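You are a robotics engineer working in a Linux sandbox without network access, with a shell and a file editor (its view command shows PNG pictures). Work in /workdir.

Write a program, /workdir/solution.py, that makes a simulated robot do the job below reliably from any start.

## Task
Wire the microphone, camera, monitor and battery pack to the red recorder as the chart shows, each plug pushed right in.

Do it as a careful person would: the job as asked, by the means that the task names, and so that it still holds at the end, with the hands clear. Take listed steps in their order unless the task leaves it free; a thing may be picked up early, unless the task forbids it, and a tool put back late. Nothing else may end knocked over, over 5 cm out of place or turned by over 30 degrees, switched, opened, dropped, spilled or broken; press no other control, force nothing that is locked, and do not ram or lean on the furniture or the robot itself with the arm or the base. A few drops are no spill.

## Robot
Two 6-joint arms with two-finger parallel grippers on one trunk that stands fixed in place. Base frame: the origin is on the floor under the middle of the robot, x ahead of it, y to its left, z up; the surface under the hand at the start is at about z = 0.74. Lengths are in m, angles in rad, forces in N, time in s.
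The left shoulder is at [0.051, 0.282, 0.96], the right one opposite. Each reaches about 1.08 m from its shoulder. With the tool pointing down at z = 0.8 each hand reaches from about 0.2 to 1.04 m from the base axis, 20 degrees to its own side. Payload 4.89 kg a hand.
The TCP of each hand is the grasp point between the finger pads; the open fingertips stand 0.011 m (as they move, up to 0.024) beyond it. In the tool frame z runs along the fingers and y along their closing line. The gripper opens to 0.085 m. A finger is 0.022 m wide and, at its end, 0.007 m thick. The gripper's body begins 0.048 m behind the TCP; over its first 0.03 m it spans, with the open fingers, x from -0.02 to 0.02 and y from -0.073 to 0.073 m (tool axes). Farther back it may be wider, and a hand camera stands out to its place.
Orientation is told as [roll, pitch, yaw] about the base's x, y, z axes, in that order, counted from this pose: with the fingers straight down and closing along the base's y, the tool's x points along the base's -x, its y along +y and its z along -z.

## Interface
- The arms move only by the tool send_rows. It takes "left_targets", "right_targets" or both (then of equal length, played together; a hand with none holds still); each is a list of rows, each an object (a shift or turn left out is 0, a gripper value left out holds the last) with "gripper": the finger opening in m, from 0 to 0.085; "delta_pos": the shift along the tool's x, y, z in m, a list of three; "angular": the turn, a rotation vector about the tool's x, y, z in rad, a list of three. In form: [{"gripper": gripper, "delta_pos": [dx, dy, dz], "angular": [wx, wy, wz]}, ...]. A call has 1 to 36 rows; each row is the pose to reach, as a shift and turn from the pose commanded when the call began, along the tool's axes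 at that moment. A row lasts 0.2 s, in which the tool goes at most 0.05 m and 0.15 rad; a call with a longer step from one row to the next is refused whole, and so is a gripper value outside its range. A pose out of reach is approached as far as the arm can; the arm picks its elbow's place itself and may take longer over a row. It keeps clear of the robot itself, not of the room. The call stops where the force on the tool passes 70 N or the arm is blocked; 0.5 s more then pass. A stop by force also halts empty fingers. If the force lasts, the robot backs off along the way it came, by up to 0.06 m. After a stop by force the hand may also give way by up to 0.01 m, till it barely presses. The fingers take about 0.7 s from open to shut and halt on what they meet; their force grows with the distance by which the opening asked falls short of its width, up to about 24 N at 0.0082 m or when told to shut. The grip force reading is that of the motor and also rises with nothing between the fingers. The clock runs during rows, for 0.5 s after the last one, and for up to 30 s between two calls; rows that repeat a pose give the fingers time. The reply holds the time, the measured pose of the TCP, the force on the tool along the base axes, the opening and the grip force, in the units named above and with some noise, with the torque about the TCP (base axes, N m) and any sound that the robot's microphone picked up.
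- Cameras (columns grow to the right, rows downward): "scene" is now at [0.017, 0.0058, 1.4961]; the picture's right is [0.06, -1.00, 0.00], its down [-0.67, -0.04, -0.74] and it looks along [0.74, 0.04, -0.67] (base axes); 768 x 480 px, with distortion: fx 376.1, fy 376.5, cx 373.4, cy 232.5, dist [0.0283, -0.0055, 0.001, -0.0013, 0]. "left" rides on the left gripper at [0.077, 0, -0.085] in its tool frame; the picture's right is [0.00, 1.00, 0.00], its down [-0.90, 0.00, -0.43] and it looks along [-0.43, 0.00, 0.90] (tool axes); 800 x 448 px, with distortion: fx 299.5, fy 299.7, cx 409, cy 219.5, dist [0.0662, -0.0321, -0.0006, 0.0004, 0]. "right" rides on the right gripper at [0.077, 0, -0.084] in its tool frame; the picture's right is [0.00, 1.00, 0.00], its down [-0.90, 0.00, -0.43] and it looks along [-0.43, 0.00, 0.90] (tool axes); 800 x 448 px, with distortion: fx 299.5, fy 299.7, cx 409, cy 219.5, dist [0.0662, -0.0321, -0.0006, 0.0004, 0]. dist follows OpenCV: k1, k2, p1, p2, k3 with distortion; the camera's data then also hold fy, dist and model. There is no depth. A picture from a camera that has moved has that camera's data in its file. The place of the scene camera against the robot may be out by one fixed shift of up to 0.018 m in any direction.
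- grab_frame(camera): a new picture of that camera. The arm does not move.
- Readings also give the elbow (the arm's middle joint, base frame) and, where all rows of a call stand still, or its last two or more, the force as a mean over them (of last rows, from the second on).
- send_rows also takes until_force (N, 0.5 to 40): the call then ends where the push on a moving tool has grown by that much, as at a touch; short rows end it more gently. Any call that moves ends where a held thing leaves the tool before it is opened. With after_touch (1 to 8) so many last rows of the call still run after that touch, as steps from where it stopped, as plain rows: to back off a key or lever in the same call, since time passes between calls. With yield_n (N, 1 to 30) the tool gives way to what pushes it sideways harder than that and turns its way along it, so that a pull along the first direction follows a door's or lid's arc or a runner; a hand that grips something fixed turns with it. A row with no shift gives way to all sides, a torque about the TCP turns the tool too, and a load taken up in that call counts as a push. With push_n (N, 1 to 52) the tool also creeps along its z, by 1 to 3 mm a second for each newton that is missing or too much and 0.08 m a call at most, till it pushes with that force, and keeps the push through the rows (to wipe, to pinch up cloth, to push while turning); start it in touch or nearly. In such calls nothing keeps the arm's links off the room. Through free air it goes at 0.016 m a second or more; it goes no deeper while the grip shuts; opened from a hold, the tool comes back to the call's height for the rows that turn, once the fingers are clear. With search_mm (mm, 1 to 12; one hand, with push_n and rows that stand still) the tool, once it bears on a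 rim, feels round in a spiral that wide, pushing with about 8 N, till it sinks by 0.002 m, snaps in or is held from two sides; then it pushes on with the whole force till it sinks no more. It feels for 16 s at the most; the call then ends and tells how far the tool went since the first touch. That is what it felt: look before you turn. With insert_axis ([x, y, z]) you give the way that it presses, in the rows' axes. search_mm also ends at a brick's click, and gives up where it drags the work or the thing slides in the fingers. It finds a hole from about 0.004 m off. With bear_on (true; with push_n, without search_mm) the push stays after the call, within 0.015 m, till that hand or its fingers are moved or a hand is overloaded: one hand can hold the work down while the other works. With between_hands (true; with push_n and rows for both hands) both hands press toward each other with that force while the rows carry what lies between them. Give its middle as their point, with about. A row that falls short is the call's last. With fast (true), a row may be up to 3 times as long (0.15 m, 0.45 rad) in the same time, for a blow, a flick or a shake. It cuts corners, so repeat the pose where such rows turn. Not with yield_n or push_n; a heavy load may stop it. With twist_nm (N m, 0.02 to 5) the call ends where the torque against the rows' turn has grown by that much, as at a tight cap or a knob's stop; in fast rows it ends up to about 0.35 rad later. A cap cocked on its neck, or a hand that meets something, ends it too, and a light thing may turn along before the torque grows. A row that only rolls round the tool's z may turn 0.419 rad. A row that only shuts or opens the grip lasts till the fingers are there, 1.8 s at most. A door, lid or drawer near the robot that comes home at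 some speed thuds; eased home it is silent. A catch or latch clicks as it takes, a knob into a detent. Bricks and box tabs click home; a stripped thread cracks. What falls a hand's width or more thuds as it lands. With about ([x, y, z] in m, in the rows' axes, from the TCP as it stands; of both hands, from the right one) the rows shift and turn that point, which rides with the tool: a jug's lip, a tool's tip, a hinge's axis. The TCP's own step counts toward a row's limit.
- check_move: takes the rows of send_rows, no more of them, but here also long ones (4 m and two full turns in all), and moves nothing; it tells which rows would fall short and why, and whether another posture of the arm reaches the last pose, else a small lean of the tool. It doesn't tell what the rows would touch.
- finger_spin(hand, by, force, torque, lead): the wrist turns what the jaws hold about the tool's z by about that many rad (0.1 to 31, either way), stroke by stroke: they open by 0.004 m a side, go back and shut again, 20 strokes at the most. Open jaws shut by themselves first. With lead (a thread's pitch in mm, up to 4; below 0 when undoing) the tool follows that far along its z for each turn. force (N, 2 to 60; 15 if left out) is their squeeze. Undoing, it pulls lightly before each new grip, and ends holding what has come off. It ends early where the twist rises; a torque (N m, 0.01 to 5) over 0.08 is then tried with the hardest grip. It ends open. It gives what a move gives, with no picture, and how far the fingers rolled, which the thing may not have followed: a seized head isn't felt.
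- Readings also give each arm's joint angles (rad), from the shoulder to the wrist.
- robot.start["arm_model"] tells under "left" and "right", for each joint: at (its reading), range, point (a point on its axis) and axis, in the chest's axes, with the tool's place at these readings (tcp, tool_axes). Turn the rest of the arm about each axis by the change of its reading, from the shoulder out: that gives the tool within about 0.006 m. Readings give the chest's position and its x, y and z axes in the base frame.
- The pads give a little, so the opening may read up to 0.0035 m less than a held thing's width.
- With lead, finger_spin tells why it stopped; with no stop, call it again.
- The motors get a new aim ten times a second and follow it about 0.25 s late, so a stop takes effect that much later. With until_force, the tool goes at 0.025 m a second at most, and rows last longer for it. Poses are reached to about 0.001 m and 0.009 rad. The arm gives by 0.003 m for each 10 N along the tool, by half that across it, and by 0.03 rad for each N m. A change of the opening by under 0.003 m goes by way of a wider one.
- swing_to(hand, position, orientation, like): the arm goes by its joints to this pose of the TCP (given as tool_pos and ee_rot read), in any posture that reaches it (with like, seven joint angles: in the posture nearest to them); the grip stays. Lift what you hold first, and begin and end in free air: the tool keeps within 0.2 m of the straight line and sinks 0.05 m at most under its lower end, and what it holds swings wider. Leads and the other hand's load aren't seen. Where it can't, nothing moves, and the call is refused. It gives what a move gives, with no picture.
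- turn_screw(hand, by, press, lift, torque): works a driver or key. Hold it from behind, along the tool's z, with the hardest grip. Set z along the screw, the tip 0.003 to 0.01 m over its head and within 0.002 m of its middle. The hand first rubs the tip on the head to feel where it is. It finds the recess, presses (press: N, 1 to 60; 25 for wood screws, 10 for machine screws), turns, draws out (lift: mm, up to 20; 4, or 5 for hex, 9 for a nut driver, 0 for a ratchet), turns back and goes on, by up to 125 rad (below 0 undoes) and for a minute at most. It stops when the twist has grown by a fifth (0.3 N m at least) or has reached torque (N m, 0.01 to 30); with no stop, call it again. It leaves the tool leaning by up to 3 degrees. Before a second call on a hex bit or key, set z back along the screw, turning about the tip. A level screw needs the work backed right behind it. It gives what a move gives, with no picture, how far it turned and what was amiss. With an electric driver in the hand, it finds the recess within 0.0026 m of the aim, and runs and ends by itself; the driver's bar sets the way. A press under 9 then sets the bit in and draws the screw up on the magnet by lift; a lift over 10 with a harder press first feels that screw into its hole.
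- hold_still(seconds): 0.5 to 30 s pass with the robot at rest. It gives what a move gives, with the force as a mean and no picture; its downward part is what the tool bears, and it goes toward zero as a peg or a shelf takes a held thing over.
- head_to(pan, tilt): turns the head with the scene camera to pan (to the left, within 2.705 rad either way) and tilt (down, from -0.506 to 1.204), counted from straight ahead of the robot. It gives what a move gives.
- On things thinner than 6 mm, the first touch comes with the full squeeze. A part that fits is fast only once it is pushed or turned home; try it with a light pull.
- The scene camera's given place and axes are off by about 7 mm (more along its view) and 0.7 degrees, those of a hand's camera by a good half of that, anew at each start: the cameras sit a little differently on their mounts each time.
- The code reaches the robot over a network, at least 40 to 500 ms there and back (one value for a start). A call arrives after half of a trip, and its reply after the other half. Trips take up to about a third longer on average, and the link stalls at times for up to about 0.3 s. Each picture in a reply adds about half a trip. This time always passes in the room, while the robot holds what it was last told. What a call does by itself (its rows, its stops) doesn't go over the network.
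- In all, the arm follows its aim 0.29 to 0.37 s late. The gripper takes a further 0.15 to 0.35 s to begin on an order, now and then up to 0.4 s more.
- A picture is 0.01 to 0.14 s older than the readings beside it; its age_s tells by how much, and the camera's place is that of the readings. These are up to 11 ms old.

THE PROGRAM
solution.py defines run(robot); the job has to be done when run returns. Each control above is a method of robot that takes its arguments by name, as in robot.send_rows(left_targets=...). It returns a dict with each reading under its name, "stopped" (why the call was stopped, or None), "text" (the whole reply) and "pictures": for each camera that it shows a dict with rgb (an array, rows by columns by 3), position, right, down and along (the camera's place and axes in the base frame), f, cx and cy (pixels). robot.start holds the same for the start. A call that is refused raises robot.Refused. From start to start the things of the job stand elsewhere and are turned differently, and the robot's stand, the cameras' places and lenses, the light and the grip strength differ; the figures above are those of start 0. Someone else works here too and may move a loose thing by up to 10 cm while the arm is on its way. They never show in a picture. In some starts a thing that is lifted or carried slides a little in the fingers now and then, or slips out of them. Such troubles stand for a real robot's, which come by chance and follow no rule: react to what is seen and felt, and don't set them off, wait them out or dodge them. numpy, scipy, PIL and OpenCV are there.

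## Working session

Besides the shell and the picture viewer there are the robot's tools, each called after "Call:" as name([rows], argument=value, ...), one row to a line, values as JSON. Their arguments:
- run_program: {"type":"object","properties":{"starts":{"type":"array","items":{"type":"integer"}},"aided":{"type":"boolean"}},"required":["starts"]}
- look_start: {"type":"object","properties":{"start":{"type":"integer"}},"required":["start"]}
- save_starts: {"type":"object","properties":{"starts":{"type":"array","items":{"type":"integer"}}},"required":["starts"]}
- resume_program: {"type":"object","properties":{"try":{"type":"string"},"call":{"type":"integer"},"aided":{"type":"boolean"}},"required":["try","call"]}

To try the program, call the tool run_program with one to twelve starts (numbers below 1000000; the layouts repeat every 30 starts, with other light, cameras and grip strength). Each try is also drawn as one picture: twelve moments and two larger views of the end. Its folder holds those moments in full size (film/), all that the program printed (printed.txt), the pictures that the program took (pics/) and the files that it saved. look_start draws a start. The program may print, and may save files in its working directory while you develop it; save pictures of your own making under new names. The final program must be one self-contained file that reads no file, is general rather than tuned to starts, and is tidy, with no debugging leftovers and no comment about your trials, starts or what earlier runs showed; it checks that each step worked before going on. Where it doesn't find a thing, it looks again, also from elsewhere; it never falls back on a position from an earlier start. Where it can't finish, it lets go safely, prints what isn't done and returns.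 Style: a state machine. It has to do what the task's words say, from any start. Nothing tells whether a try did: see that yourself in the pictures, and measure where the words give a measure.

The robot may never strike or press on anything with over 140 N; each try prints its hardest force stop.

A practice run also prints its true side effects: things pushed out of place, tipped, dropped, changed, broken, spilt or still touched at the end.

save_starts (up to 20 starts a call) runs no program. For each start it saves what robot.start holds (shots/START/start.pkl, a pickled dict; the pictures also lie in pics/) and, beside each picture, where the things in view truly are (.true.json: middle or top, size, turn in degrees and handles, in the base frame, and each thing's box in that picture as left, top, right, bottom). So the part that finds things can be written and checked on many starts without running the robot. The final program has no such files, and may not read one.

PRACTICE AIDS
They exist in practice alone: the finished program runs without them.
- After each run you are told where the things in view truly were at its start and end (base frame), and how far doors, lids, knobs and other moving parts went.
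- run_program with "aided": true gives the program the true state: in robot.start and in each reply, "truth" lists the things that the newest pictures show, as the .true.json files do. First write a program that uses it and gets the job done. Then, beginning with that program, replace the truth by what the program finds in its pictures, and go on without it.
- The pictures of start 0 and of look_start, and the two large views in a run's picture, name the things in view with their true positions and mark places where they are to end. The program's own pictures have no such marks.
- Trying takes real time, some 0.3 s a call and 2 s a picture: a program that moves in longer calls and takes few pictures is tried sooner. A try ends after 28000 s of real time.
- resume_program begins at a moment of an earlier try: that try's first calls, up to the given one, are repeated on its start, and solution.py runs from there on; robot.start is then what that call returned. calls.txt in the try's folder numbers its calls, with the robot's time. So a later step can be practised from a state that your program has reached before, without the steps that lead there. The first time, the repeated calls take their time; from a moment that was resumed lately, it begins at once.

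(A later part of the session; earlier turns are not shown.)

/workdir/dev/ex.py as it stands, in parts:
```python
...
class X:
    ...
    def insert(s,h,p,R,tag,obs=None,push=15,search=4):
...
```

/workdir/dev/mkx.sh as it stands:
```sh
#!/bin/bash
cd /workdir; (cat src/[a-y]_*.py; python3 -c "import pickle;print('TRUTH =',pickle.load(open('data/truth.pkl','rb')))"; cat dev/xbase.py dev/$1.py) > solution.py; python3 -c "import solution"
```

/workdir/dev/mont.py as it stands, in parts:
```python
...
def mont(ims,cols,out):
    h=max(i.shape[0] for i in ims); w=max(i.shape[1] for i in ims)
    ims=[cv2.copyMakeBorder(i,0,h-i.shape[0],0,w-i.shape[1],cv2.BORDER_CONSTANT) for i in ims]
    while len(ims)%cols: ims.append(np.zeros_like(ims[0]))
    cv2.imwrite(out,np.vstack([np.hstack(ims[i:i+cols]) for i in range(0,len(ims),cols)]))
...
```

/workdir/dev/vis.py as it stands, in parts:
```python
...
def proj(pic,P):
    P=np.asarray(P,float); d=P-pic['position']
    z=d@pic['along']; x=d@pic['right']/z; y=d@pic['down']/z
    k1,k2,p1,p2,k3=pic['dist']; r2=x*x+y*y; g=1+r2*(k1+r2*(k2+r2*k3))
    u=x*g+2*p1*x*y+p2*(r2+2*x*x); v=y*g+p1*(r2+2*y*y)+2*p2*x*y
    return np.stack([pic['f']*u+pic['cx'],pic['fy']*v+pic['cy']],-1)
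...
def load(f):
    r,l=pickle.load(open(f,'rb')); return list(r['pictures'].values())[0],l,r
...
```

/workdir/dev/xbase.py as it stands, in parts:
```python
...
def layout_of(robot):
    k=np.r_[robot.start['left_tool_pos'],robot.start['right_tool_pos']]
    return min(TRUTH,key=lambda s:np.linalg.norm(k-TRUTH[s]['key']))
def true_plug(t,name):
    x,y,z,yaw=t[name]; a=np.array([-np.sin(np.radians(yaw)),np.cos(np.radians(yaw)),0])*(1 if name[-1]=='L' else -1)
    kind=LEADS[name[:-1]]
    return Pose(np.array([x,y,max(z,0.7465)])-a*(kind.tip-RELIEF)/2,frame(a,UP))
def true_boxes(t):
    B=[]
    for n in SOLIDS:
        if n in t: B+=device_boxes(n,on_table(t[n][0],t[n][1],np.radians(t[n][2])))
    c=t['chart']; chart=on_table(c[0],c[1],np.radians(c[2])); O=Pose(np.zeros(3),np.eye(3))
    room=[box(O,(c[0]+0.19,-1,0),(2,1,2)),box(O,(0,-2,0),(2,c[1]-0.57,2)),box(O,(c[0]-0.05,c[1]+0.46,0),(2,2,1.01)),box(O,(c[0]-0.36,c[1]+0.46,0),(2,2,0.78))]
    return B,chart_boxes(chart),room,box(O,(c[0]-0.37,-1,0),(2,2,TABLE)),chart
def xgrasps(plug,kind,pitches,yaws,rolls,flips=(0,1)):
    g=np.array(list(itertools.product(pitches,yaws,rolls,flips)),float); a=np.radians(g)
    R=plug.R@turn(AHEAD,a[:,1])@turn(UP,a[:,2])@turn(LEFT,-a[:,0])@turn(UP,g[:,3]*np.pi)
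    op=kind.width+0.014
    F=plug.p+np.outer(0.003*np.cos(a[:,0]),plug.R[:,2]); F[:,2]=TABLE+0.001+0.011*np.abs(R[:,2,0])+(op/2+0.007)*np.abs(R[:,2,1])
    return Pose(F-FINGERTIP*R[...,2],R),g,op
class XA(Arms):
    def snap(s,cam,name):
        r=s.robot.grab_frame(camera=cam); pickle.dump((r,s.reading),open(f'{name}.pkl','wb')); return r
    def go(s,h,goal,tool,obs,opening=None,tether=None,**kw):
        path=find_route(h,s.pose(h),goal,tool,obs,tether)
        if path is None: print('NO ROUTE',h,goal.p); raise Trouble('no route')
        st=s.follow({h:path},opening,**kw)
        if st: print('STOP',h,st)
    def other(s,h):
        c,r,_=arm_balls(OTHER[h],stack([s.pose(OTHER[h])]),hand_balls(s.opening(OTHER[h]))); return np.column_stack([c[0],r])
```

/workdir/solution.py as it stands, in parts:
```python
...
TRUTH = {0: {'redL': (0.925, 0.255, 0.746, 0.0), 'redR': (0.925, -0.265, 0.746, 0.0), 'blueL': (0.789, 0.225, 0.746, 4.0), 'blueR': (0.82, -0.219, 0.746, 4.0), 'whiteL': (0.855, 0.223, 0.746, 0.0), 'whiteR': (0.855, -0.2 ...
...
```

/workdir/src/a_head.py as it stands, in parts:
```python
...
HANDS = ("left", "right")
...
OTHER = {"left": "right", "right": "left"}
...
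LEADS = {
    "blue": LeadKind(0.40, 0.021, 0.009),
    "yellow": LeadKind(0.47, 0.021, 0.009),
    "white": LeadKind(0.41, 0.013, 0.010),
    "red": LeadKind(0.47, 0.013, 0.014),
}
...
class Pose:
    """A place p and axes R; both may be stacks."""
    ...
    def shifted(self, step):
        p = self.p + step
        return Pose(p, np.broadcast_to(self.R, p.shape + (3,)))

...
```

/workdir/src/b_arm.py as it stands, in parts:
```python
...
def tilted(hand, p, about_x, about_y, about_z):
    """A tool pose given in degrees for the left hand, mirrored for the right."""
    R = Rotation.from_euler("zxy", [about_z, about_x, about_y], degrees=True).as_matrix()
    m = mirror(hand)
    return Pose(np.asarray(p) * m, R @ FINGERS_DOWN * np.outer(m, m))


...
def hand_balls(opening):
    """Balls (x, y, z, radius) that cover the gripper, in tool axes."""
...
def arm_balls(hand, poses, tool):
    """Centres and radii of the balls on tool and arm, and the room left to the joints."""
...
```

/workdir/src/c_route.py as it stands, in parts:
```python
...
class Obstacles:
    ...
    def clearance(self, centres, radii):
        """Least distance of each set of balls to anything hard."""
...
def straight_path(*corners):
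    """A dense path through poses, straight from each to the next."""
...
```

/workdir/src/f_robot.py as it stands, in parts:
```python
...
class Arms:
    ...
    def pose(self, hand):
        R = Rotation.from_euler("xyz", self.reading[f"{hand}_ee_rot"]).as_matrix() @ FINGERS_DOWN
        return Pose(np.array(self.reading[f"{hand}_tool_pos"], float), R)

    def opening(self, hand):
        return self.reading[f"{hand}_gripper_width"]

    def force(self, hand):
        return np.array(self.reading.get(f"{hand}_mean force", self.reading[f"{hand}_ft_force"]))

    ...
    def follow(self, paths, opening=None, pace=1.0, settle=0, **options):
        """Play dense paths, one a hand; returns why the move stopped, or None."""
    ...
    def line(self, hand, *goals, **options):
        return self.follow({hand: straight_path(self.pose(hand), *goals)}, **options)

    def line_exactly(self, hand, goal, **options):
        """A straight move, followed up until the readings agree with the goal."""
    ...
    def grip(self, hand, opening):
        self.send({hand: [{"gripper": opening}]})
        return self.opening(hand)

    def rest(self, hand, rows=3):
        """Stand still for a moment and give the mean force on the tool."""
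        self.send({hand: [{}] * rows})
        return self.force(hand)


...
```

View /workdir/view/a.png

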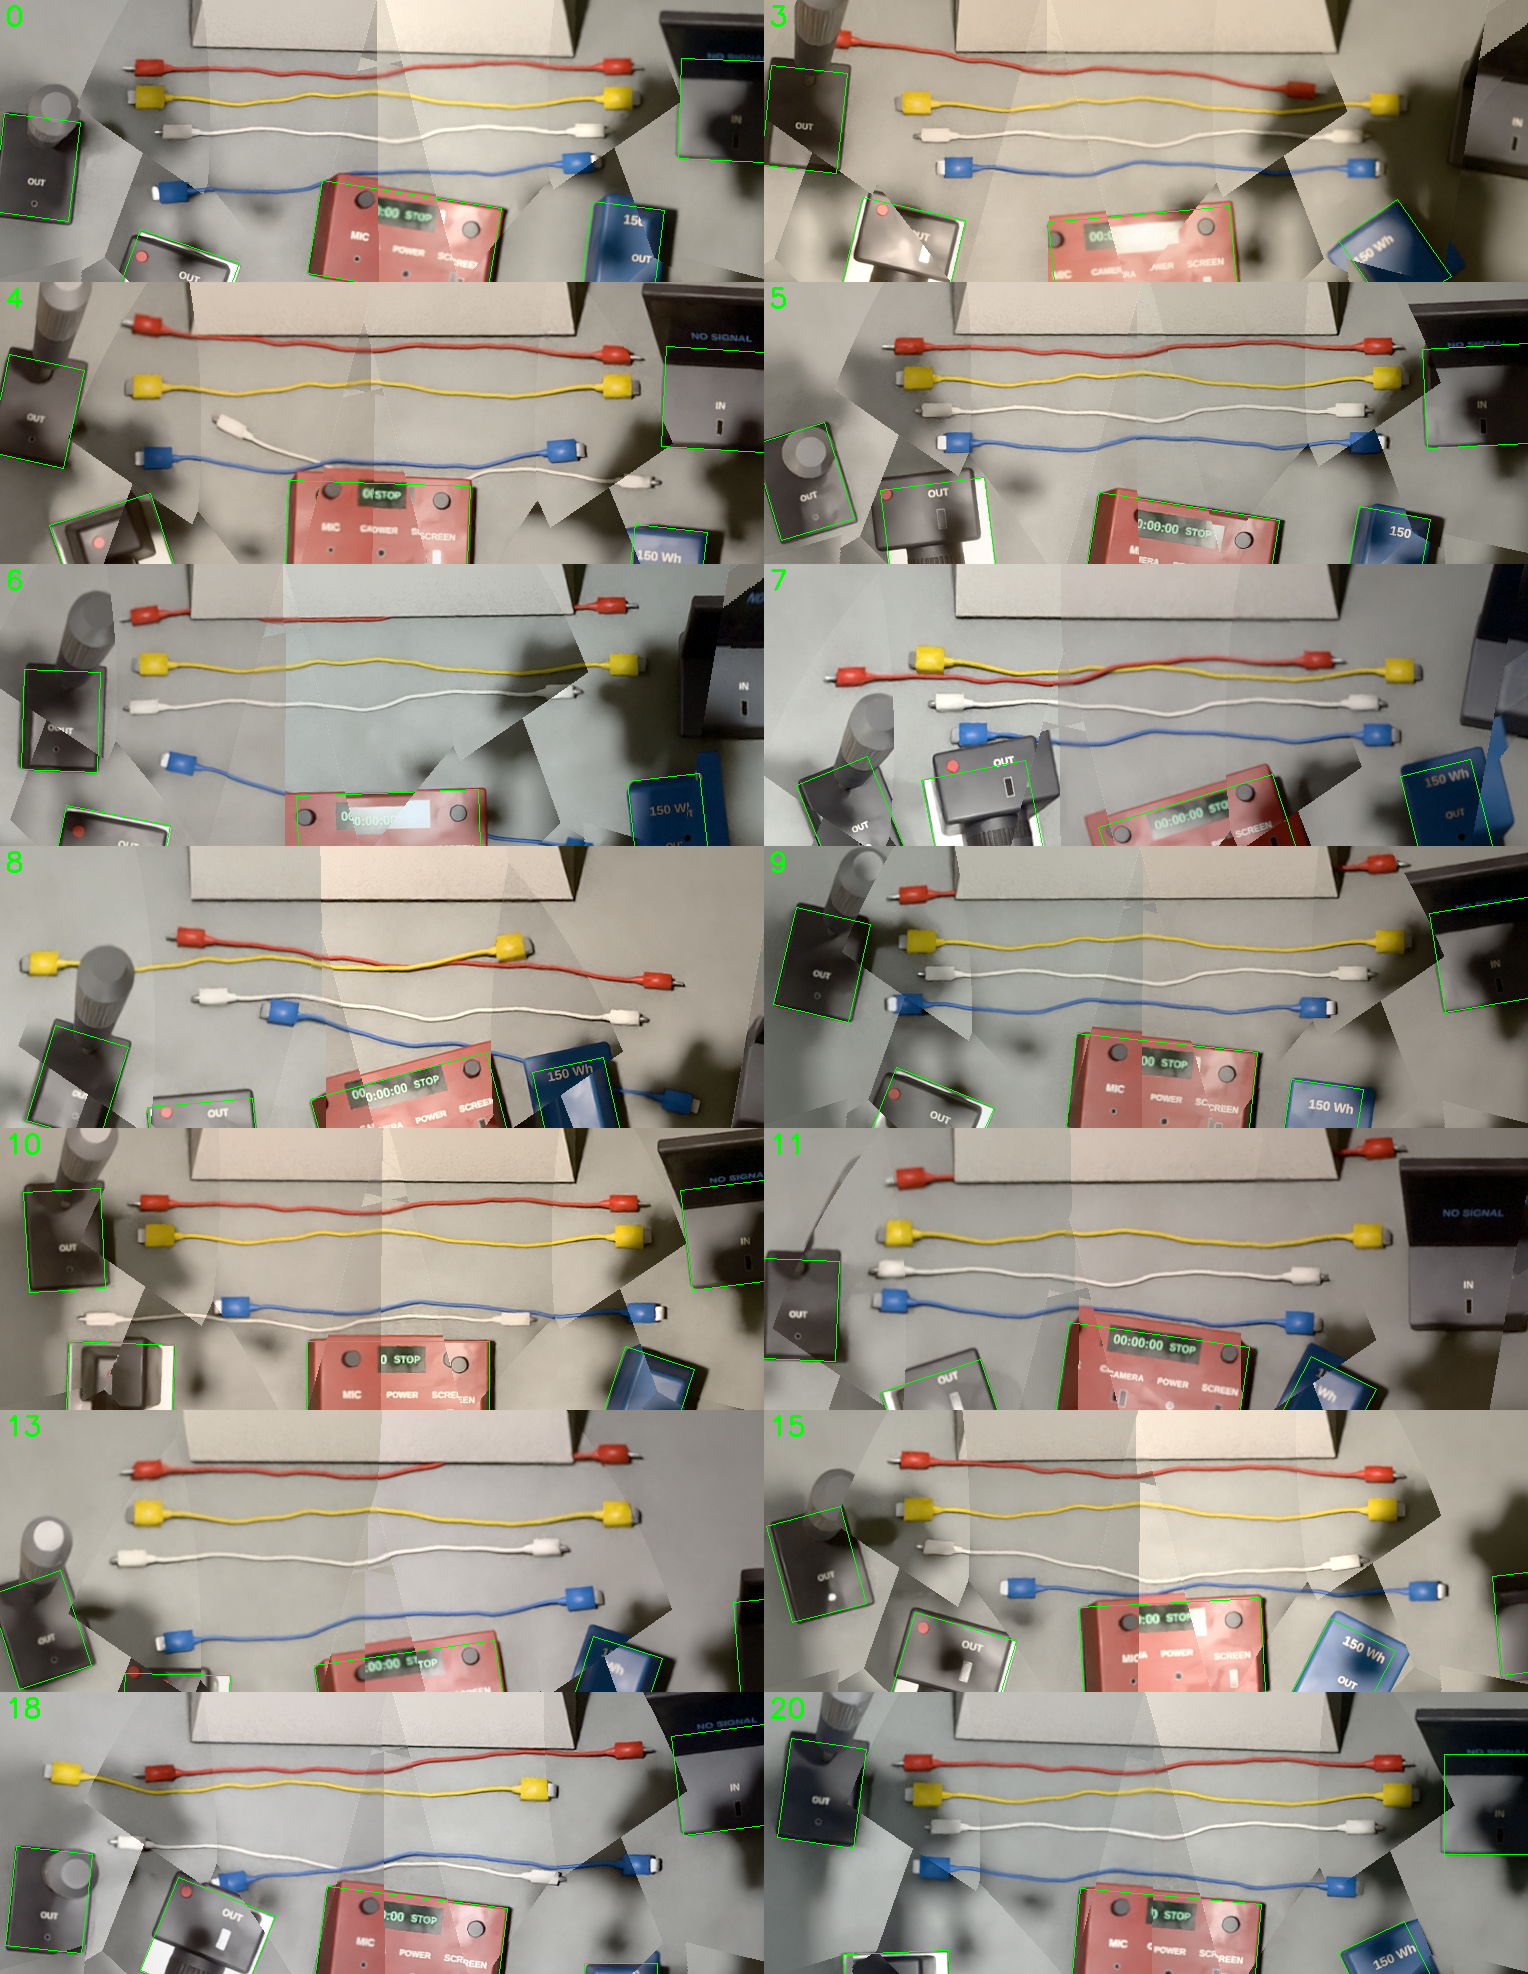

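```bash
cd /workdir; python3 - <<'P'
import pickle
TR=pickle.load(open('data/truth.pkl','rb'))
for s in (0,4,6,8,29):
    t=TR[s]; print(s,{k:t[k] for k in ('blueL','blueR','whiteL','whiteR','recorder','battery')})
    print([(x['name'],x['centre'],x['tilt']) for x in pickle.load(open(f'data/cal{s}.pkl','rb'))[1] if x['name'] in('recorder','battery pack')])
P
cat > dev/x2.py <<'P'
PLAN={6:('blueR',[(0,0,0.015),(0.10,0.03,0.015),(0.17,0.12,0.03),(0.17,0.2,0.12)]),
      8:('blueR',[(0,0,0.015),(0.10,0.03,0.015),(0.13,0.10,0.03),(0.10,0.2,0.14)]),
      29:('blueR',[(0,0,0.03),(0,0.05,0.12),(0,0.15,0.2)]),
      4:('whiteR',[(0,0,0.03),(0,0.05,0.12),(0,0.15,0.2)]),
      0:('blueR',[(0,0,0.03),(0,0.05,0.12),(0,0.15,0.2)])}
def run(robot):
    A=XA(robot); s=layout_of(robot); t=TRUTH[s]; name,way=PLAN[s]; h='right'; o=OTHER[h]
    dev,ch,room,table,chart=true_boxes(t); kind=LEADS[name[:-1]]
    A.follow({k:straight_path(A.pose(k),tilted(k,[0.58,0.36,1.03],0,0,0)) for k in HANDS},0.0)
    plug=true_plug(t,name)
    G,g,op=xgrasps(plug,kind,range(50,131,10),range(-20,21,10),(-15,-10,-5,0,5,10,15))
    c,r,rm=arm_balls(h,G,hand_balls(op)); gap=Obstacles(dev+ch+room).clearance(c,r)
    cost=np.abs(g[:,0]-90)/20+np.abs(g[:,1])/5+np.abs(g[:,2])/3+100*(rm<0.006)+100*(gap<0.002)+3*np.exp(-gap/0.01)
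    k=np.argmin(cost); G=G[k]; print(s,'grasp',g[k],gap[k].round(3),rm[k].round(3))
    obs=lambda k:Obstacles(dev+ch+room+[table],A.other(k))
    pre=G.shifted(-0.03*G.R[:,2]); A.go(h,pre,hand_balls(op),obs(h),op)
    A.line_exactly(h,G.shifted(-0.006*G.R[:,2])); A.line(h,G,until_force=4); print('w',A.grip(h,0))
    A.snap('scene','s0'); f0=A.rest(h)
    for j,w in enumerate(way):
        p0=A.pose(h); w=G.p+w; m=int(np.ceil(np.linalg.norm(w-p0.p)/0.035)); path=straight_path(p0,Pose(w,G.R))
        for i in range(1,m+1):
            st=A.line(h,path[int(40*i/m)],until_force=15)
            print(j,A.pose(h).p-G.p,'F',(A.force(h)-f0).round(1),round(A.opening(h),4),st and st[:30])
        r=A.snap('scene',f's{j+1}'); print([(x['centre'],x['yaw'],x['tilt']) for x in r.get('truth',[]) if x['name'] in('recorder','battery pack')])
P
dev/mkx.sh x2; python3 dev/fake.py 0 4 6 8 29 | grep grasp
```

```text
0 {'blueL': (0.789, 0.225, 0.746, 4.0), 'blueR': (0.82, -0.219, 0.746, 4.0), 'whiteL': (0.855, 0.223, 0.746, 0.0), 'whiteR': (0.855, -0.233, 0.746, 0.0), 'recorder': (0.734, -0.029, -99.0), 'battery': (0.721, -0.269, -97.0)}
[('battery pack', [0.721, -0.269, 0.771], 0), ('recorder', [0.734, -0.029, 0.768], 1)]
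4 {'blueL': (0.862, 0.231, 0.746, 1.0), 'blueR': (0.87, -0.212, 0.746, 5.0), 'whiteL': (0.896, 0.15, 0.746, -27.0), 'whiteR': (0.837, -0.295, 0.746, -2.0), 'recorder': (0.783, -0.012, -92.0), 'battery': (0.734, -0.329, -96.0)}
[('battery pack', [0.734, -0.329, 0.771], 0), ('recorder', [0.783, -0.012, 0.767], 0)]
6 {'blueL': (0.782, 0.113, 0.746, -12.0), 'blueR': (0.687, -0.322, 0.746, -12.0), 'whiteL': (0.843, 0.153, 0.746, 2.0), 'whiteR': (0.86, -0.302, 0.746, 2.0), 'recorder': (0.698, -0.117, -88.0), 'battery': (0.715, -0.424, -84.0)}
[('battery pack', [0.715, -0.424, 0.771], 0), ('recorder', [0.698, -0.117, 0.768], 1)]
8 {'blueL': (0.922, 0.044, 0.746, -9.0), 'blueR': (0.825, -0.39, 0.747, -13.0), 'whiteL': (0.939, 0.121, 0.746, 1.0), 'whiteR': (0.917, -0.333, 0.746, -3.0), 'recorder': (0.803, -0.097, -75.0), 'battery': (0.814, -0.281, -78.0)}
[('battery pack', [0.814, -0.281, 0.772], 1), ('recorder', [0.803, -0.097, 0.767], 0)]
29 {'blueL': (0.762, 0.267, 0.746, -4.0), 'blueR': (0.733, -0.177, 0.747, -4.0), 'whiteL': (0.847, 0.204, 0.746, 0.0), 'whiteR': (0.845, -0.251, 0.746, 0.0), 'recorder': (0.722, -0.007, -77.0), 'battery': (0.731, -0.27, -93.0)}
[('battery pack', [0.731, -0.27, 0.771], 0), ('recorder', [0.722, -0.007, 0.768], 1)]
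0 grasp [70.  0.  0.  0.] 0.016 0.115
4 grasp [60.  0.  0.  0.] 0.015 0.086
6 grasp [90.  0.  0.  0.] 0.034 0.146
8 grasp [90.  0.  0.  1.] 0.035 0.122
29 grasp [90.  0.  0.  0.] 0.032 0.154
```

Call:
run_program(starts=[6,8,29,4,0], aided=true)

```text
start 6: the program ran to its end; ended at 34 s after 23 calls; force stops 0; side effects: blue lead b is still touched; picture: runs/015_start6/film.png
truly, at the start (base frame, m): red lead middle [0.951, -0.103, 0.746]; red plug middle [0.943, 0.155, 0.747], turned 7.0 degrees; red plug middle [0.955, -0.362, 0.746], turned 1.0 degrees; blue lead middle [0.734, -0.105, 0.743]; blue plug middle [0.782, 0.113, 0.746], turned -12.0 degrees; blue plug middle [0.687, -0.322, 0.746], turned -12.0 degrees; white lead middle [0.852, -0.075, 0.743]; white plug middle [0.843, 0.153, 0.746], turned 2.0 degrees; white plug middle [0.86, -0.302, 0.746], turned 2.0 degrees; yellow lead middle [0.89, -0.115, 0.743]; yellow plug middle [0.89, 0.142, 0.746], turned 0.0 degrees; yellow plug middle [0.89, -0.372, 0.746], turned 0.0 degrees; battery pack middle [0.715, -0.424, 0.771], turned -84.0 degrees; camera middle [0.671, 0.191, 0.781], turned -101.0 degrees; recorder middle [0.698, -0.117, 0.768], turned -88.0 degrees; microphone middle [0.829, 0.244, 0.82], turned -92.0 degrees
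truly, at the end (base frame, m): red lead middle [0.951, -0.103, 0.746]; red plug middle [0.943, 0.155, 0.747], turned 7.0 degrees; red plug middle [0.955, -0.362, 0.746], turned 1.0 degrees; blue lead middle [0.796, -0.057, 0.765]; blue plug middle [0.782, 0.113, 0.746], turned -12.0 degrees; blue plug middle [0.857, -0.122, 0.867], turned -12.0 degrees; white lead middle [0.852, -0.075, 0.743]; white plug middle [0.843, 0.153, 0.746], turned 2.0 degrees; white plug middle [0.86, -0.302, 0.746], turned 2.0 degrees; yellow lead middle [0.89, -0.115, 0.743]; yellow plug middle [0.89, 0.142, 0.746], turned 0.0 degrees; yellow plug middle [0.89, -0.372, 0.746], turned 0.0 degrees; recorder middle [0.746, -0.067, 0.769], turned -48.0 degrees; wiring chart middle [1.04, -0.106, 0.873], turned -89.0 degrees; thumb nut middle [0.715, 0.38, 0.753], turned -90.0 degrees; thumb nut middle [0.715, 0.44, 0.753], turned -90.0 degrees
6 grasp [90.  0.  0.  0.] 0.034 0.146
w 0.0212
0 [-0.001  0.001  0.015] F [ 1.4  4.3 -1. ] 0.0212 None
[([0.715, -0.424, 0.771], -84.0, 0), ([0.698, -0.117, 0.768], -88.0, 1)]
1 [0.032 0.009 0.015] F [-0.1 -0.3  0.3] 0.0209 None
1 [0.065 0.021 0.015] F [-0.6  0.9 -0.9] 0.0209 None
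1 [0.1   0.03  0.014] F [-1.4  1.9 -1.3] 0.0209 None
[([0.715, -0.424, 0.771], -84.0, 0), ([0.698, -0.117, 0.768], -88.0, 1)]
2 [0.118 0.053 0.019] F [-3.4  1.1 -1.9] 0.0209 None
2 [0.135 0.075 0.022] F [-2.6 -0.2 -1.6] 0.0209 None
2 [0.152 0.097 0.026] F [-3.6 -0.6 -1.3] 0.0209 None
2 [0.17  0.119 0.03 ] F [-2.4 -1.  -1.9] 0.0209 None
[([0.721, -0.102, 0.768], -73.0, 1), ([0.715, -0.424, 0.771], -84.0, 0)]
3 [0.17  0.139 0.052] F [-1.9 -1.  -1.5] 0.0209 None
3 [0.171 0.16  0.075] F [-1.2 -1.2 -2.6] 0.0209 None
3 [0.17  0.181 0.099] F [-0.8 -1.2 -3. ] 0.0209 None
3 [0.17 0.2  0.12] F [-0.6 -1.8 -3.7] 0.0209 None
[([0.746, -0.067, 0.769], -48.0, 1)]

start 8: the program ran to its end; ended at 39 s after 24 calls; force stops 0; side effects: blue lead b is still touched; picture: runs/015_start8/film.png
truly, at the start (base frame, m): red lead middle [0.981, -0.112, 0.743]; red plug middle [1.004, 0.147, 0.746], turned -5.0 degrees; red plug middle [0.957, -0.371, 0.746], turned -5.0 degrees; blue lead middle [0.876, -0.173, 0.743]; blue plug middle [0.922, 0.044, 0.746], turned -9.0 degrees; blue plug middle [0.825, -0.39, 0.747], turned -13.0 degrees; white lead middle [0.929, -0.106, 0.743]; white plug middle [0.939, 0.121, 0.746], turned 1.0 degrees; white plug middle [0.917, -0.333, 0.746], turned -3.0 degrees; yellow lead middle [0.979, 0.049, 0.744]; yellow plug middle [0.976, 0.307, 0.746], turned 0.0 degrees; yellow plug middle [0.993, -0.207, 0.747], turned 8.0 degrees; camera middle [0.768, 0.13, 0.781], turned -85.0 degrees; microphone middle [0.844, 0.27, 0.82], turned -107.0 degrees; thumb nut middle [0.815, 0.43, 0.753], turned -90.0 degrees; white spacer middle [0.88, 0.43, 0.757], turned -90.0 degrees
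truly, at the end (base frame, m): red lead middle [0.981, -0.112, 0.743]; red plug middle [1.004, 0.147, 0.746], turned -5.0 degrees; red plug middle [0.957, -0.371, 0.746], turned -5.0 degrees; blue lead middle [0.889, -0.122, 0.782]; blue plug middle [0.92, 0.054, 0.746], turned -28.0 degrees; blue plug middle [0.925, -0.191, 0.886], turned -13.0 degrees; white lead middle [0.931, -0.106, 0.743]; white plug middle [0.939, 0.121, 0.746], turned 1.0 degrees; white plug middle [0.923, -0.333, 0.746], turned -6.0 degrees; yellow lead middle [0.979, 0.049, 0.744]; yellow plug middle [0.976, 0.307, 0.746], turned 0.0 degrees; yellow plug middle [0.993, -0.207, 0.747], turned 8.0 degrees; battery pack middle [0.847, -0.256, 0.771], turned -33.0 degrees; recorder middle [0.803, -0.097, 0.767], turned -75.0 degrees; wiring chart middle [1.145, -0.065, 0.873], turned -90.0 degrees; monitor middle [0.84, -0.52, 0.795], turned -99.0 degrees
8 grasp [90.  0.  0.  1.] 0.035 0.122
w 0.021
0 [-0.     0.001  0.014] F [-0.   4.7 -1.8] 0.021 None
[([0.814, -0.282, 0.772], -79.0, 1), ([0.803, -0.097, 0.767], -75.0, 0)]
1 [0.032 0.009 0.017] F [-1.4  1.2 -0.8] 0.021 None
1 [0.063 0.02  0.014] F [-5.1  2.  -2.2] 0.021 None
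1 [0.1   0.03  0.014] F [-5.8  1.8 -1.3] 0.0213 None
[([0.835, -0.286, 0.772], -68.0, 1), ([0.803, -0.097, 0.767], -75.0, 0)]
2 [0.11  0.053 0.019] F [-4.2 -0.2 -1.7] 0.0213 None
2 [0.12  0.075 0.024] F [-3.2 -0.8 -2.6] 0.0213 None
2 [0.131 0.1   0.03 ] F [-3.2 -1.9 -2.5] 0.0213 None
[([0.843, -0.27, 0.772], -49.0, 1), ([0.803, -0.097, 0.767], -75.0, 0)]
3 [0.125 0.119 0.052] F [-2.4 -0.8 -2.6] 0.0213 None
3 [0.118 0.139 0.073] F [-3.7 -3.  -4.8] 0.0213 None
3 [0.113 0.16  0.097] F [-1.5 -2.2 -4.1] 0.0213 None
3 [0.107 0.181 0.12 ] F [ 0.1  0.3 -0.1] 0.0213 None
3 [0.1   0.2   0.139] F [ 0.4 -0.4 -0.4] 0.0213 None
[([0.847, -0.256, 0.771], -33.0, 0), ([0.803, -0.097, 0.767], -75.0, 0)]

start 29: the program ran to its end; ended at 32 s after 19 calls; force stops 0; side effects: blue lead b is still touched; picture: runs/015_start29/film.png
truly, at the start (base frame, m): red lead middle [0.954, -0.083, 0.744]; red plug middle [0.916, 0.174, 0.746], turned 8.0 degrees; red plug middle [0.992, -0.339, 0.746], turned 9.0 degrees; blue lead middle [0.748, 0.045, 0.743]; blue plug middle [0.762, 0.267, 0.746], turned -4.0 degrees; blue plug middle [0.733, -0.177, 0.747], turned -4.0 degrees; white lead middle [0.846, -0.024, 0.743]; white plug middle [0.847, 0.204, 0.746], turned 0.0 degrees; white plug middle [0.845, -0.251, 0.746], turned 0.0 degrees; yellow lead middle [0.89, -0.015, 0.743]; yellow plug middle [0.89, 0.242, 0.746], turned 0.0 degrees; yellow plug middle [0.89, -0.272, 0.746], turned 0.0 degrees; camera middle [0.671, 0.236, 0.781], turned -85.0 degrees; microphone middle [0.833, 0.378, 0.82], turned -97.0 degrees; battery pack middle [0.731, -0.27, 0.771], turned -93.0 degrees; thumb nut middle [0.715, 0.48, 0.753], turned -90.0 degrees
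truly, at the end (base frame, m): red lead middle [0.954, -0.083, 0.744]; red plug middle [0.916, 0.174, 0.746], turned 8.0 degrees; red plug middle [0.992, -0.339, 0.746], turned 9.0 degrees; blue lead middle [0.773, -0.013, 0.803]; blue plug middle [0.76, 0.128, 0.747], turned 11.0 degrees; blue plug middle [0.734, -0.028, 0.946], turned -4.0 degrees; white lead middle [0.846, -0.024, 0.743]; white plug middle [0.847, 0.204, 0.746], turned 0.0 degrees; white plug middle [0.845, -0.251, 0.746], turned 0.0 degrees; yellow lead middle [0.89, -0.015, 0.743]; yellow plug middle [0.89, 0.242, 0.746], turned 0.0 degrees; yellow plug middle [0.89, -0.272, 0.746], turned 0.0 degrees; recorder middle [0.734, 0.016, 0.769], turned -64.0 degrees; camera middle [0.671, 0.236, 0.781], turned -85.0 degrees; battery pack middle [0.731, -0.27, 0.771], turned -93.0 degrees; thumb nut middle [0.715, 0.48, 0.753], turned -90.0 degrees
29 grasp [90.  0.  0.  0.] 0.032 0.154
w 0.0208
0 [-0.001  0.002  0.028] F [-0.4  4.8 -4. ] 0.0208 None
[([0.731, -0.27, 0.771], -93.0, 0), ([0.72, -0.009, 0.768], -79.0, 1)]
1 [-0.001  0.016  0.056] F [ 0.1  2.8 -6.3] 0.0208 None
1 [0.    0.033 0.09 ] F [-0.3  1.4 -5.9] 0.0208 None
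1 [-0.001  0.049  0.121] F [ 0.8 -0.2 -2.5] 0.0208 None
[([0.72, 0.0, 0.768], -76.0, 1), ([0.731, -0.27, 0.771], -93.0, 0)]
2 [-0.001  0.074  0.14 ] F [ 2.2 -1.6 -5.7] 0.0208 None
2 [-0.     0.1    0.161] F [ 1.2 -1.4 -5. ] 0.0208 None
2 [0.001 0.125 0.18 ] F [ 1.8 -2.7 -4.8] 0.0208 None
2 [0.001 0.149 0.2  ] F [ 2.5 -2.5 -4.2] 0.0208 None
[([0.734, 0.016, 0.769], -64.0, 1), ([0.731, -0.27, 0.771], -93.0, 0)]

start 4: the program ran to its end; ended at 38 s after 20 calls; force stops 0; side effects: white lead b is still touched; picture: runs/015_start4/film.png
truly, at the start (base frame, m): red lead middle [0.989, -0.014, 0.743]; red plug middle [1.007, 0.245, 0.747], turned -10.0 degrees; red plug middle [0.974, -0.274, 0.746], turned -3.0 degrees; blue lead middle [0.858, 0.009, 0.744]; blue plug middle [0.862, 0.231, 0.746], turned 1.0 degrees; blue plug middle [0.87, -0.212, 0.746], turned 5.0 degrees; white lead middle [0.849, -0.069, 0.743]; white plug middle [0.896, 0.15, 0.746], turned -27.0 degrees; white plug middle [0.837, -0.295, 0.746], turned -2.0 degrees; yellow lead middle [0.94, -0.015, 0.743]; yellow plug middle [0.94, 0.242, 0.746], turned 0.0 degrees; yellow plug middle [0.94, -0.272, 0.746], turned 0.0 degrees; camera middle [0.754, 0.277, 0.781], turned -72.0 degrees; battery pack middle [0.734, -0.329, 0.771], turned -96.0 degrees; recorder middle [0.783, -0.012, 0.767], turned -92.0 degrees
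truly, at the end (base frame, m): red lead middle [0.989, -0.014, 0.743]; red plug middle [1.007, 0.245, 0.747], turned -10.0 degrees; red plug middle [0.974, -0.274, 0.746], turned -3.0 degrees; blue lead middle [0.858, 0.009, 0.744]; blue plug middle [0.862, 0.231, 0.746], turned 1.0 degrees; blue plug middle [0.87, -0.212, 0.746], turned 5.0 degrees; white lead middle [0.85, -0.02, 0.811]; white plug middle [0.896, 0.15, 0.746], turned -27.0 degrees; white plug middle [0.839, -0.145, 0.948], turned -2.0 degrees; yellow lead middle [0.94, -0.015, 0.743]; yellow plug middle [0.94, 0.242, 0.746], turned 0.0 degrees; yellow plug middle [0.94, -0.272, 0.746], turned 0.0 degrees; recorder middle [0.783, -0.012, 0.767], turned -92.0 degrees; battery pack middle [0.734, -0.329, 0.771], turned -96.0 degrees; wiring chart middle [1.095, -0.015, 0.873], turned -90.0 degrees; camera middle [0.754, 0.277, 0.781], turned -72.0 degrees
4 grasp [60.  0.  0.  0.] 0.015 0.086
w 0.0128
0 [0.002 0.002 0.03 ] F [-0.3 -0.5 -3.4] 0.0128 None
[([0.734, -0.329, 0.771], -96.0, 0), ([0.783, -0.012, 0.767], -92.0, 0)]
1 [0.    0.016 0.06 ] F [ 0.3 -0.  -3.2] 0.0128 None
1 [0.001 0.035 0.088] F [ 0.5  0.9 -3.4] 0.0128 None
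1 [0.001 0.05  0.118] F [ 1.   1.  -3.2] 0.0128 None
[([0.734, -0.329, 0.771], -96.0, 0), ([0.783, -0.012, 0.767], -92.0, 0)]
2 [-0.001  0.075  0.138] F [ 0.4 -0.3 -2.8] 0.0128 None
2 [0.002 0.099 0.16 ] F [ 0.3  0.4 -3.2] 0.0128 None
2 [-0.001  0.125  0.179] F [ 0.2 -0.6 -3.4] 0.0128 None
2 [0.002 0.149 0.201] F [ 0.4 -0.8 -3.6] 0.0128 None
[([0.783, -0.012, 0.767], -92.0, 0), ([0.734, -0.329, 0.771], -96.0, 0)]

start 0: the program ran to its end; ended at 30 s after 18 calls; force stops 0; side effects: blue lead b is still touched; picture: runs/015_start0/film.png
truly, at the start (base frame, m): red lead middle [0.925, -0.005, 0.743]; red plug middle [0.925, 0.255, 0.746], turned 0.0 degrees; red plug middle [0.925, -0.265, 0.746], turned 0.0 degrees; blue lead middle [0.804, 0.003, 0.743]; blue plug middle [0.789, 0.225, 0.746], turned 4.0 degrees; blue plug middle [0.82, -0.219, 0.746], turned 4.0 degrees; white lead middle [0.855, -0.005, 0.743]; white plug middle [0.855, 0.223, 0.746], turned 0.0 degrees; white plug middle [0.855, -0.233, 0.746], turned 0.0 degrees; yellow lead middle [0.891, -0.006, 0.743]; yellow plug middle [0.893, 0.252, 0.746], turned 0.0 degrees; yellow plug middle [0.89, -0.263, 0.746], turned 0.0 degrees; camera middle [0.676, 0.225, 0.781], turned -109.0 degrees; battery pack middle [0.721, -0.269, 0.771], turned -97.0 degrees; microphone middle [0.815, 0.376, 0.82], turned -97.0 degrees; recorder middle [0.734, -0.029, 0.768], turned -99.0 degrees
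truly, at the end (base frame, m): red lead middle [0.925, -0.005, 0.743]; red plug middle [0.925, 0.255, 0.746], turned 0.0 degrees; red plug middle [0.925, -0.265, 0.746], turned 0.0 degrees; blue lead middle [0.806, 0.052, 0.809]; blue plug middle [0.789, 0.225, 0.746], turned 4.0 degrees; blue plug middle [0.821, -0.07, 0.946], turned 4.0 degrees; white lead middle [0.855, -0.005, 0.743]; white plug middle [0.855, 0.223, 0.746], turned 0.0 degrees; white plug middle [0.853, -0.233, 0.746], turned 0.0 degrees; yellow lead middle [0.891, -0.006, 0.743]; yellow plug middle [0.893, 0.252, 0.746], turned 0.0 degrees; yellow plug middle [0.89, -0.263, 0.746], turned 0.0 degrees; recorder middle [0.734, -0.029, 0.768], turned -99.0 degrees; wiring chart middle [1.04, -0.007, 0.873], turned -92.0 degrees; battery pack middle [0.721, -0.269, 0.771], turned -97.0 degrees; camera middle [0.676, 0.225, 0.781], turned -109.0 degrees
0 grasp [70.  0.  0.  0.] 0.016 0.115
w 0.0208
0 [0.    0.    0.028] F [ 0.6  2.7 -3.4] 0.0208 None
[([0.721, -0.269, 0.771], -97.0, 0), ([0.734, -0.029, 0.768], -99.0, 1)]
1 [0.    0.016 0.058] F [-0.3 -0.7 -3.5] 0.0208 None
1 [0.    0.032 0.087] F [-0.  -0.8 -3. ] 0.0208 None
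1 [-0.001  0.048  0.121] F [ 0.2 -0.4 -3.5] 0.0208 None
[([0.721, -0.269, 0.771], -97.0, 0), ([0.734, -0.029, 0.768], -99.0, 1)]
2 [-0.002  0.074  0.141] F [ 0.3 -0.6 -2.6] 0.0208 None
2 [0.    0.099 0.161] F [-0.9 -0.8 -3.8] 0.0208 None
2 [0.001 0.125 0.18 ] F [-0.  -0.7 -1.9] 0.0208 None
2 [0.001 0.15  0.201] F [-0.9 -0.7 -2.8] 0.0208 None
[([0.734, -0.029, 0.768], -99.0, 1), ([0.721, -0.269, 0.771], -97.0, 0)]
```

```bash
cd /workdir; python3 - <<'P'
import sys; sys.path.insert(0,'dev')
from vis import *; from mont import mont
import glob
ims=[]
TR=pickle.load(open('data/truth.pkl','rb'))
for s,ks in ((6,(0,1,6,7)),(29,(0,5,6,7))):
    V,T=pickle.load(open(f'data/cal{s}.pkl','rb')); x,y,_=TR[s]['recorder']
    for k in ks:
        c=proj(V[k],[x,y,0.75]).astype(int); im=cv2.copyMakeBorder(V[k]['rgb'][...,::-1],100,100,150,150,0)
        im=im[c[1]+100-70:c[1]+100+70,c[0]+150-100:c[0]+150+100]; ims.append(cv2.resize((255*(im/255.)**0.7).astype(np.uint8),None,fx=2,fy=2,interpolation=cv2.INTER_CUBIC))
for s in (6,29):
    for f in sorted(glob.glob(f'runs/015_start{s}/film/*'))[-4:]:
        im=cv2.imread(f); ims.append(cv2.resize(im,(400,280)))
mont(ims,4,'view/a.png')
P
ls runs/015_start6/film runs/015_start6/pics
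```

```text
runs/015_start6/film:
00_0s.png
01_6s.png
02_9s.png
03_12s.png
04_18s.png
05_18s.png
06_18s.png
07_24s.png
08_26s.png
09_32s.png
10_34s.png
11_34s.png

runs/015_start6/pics:
000_left.json
000_left.png
000_right.json
000_right.png
000_scene.json
000_scene.png
007_scene.json
007_scene.png
010_scene.json
010_scene.png
015_scene.json
015_scene.png
021_scene.json
021_scene.png
027_scene.json
027_scene.pngTraceback (most recent call last):
  File "<stdin>", line 10, in <module>
cv2.error: OpenCV(4.12.0) /io/opencv/modules/imgproc/src/resize.cpp:4208: error: (-215:Assertion failed) !ssize.empty() in function 'resize'
```

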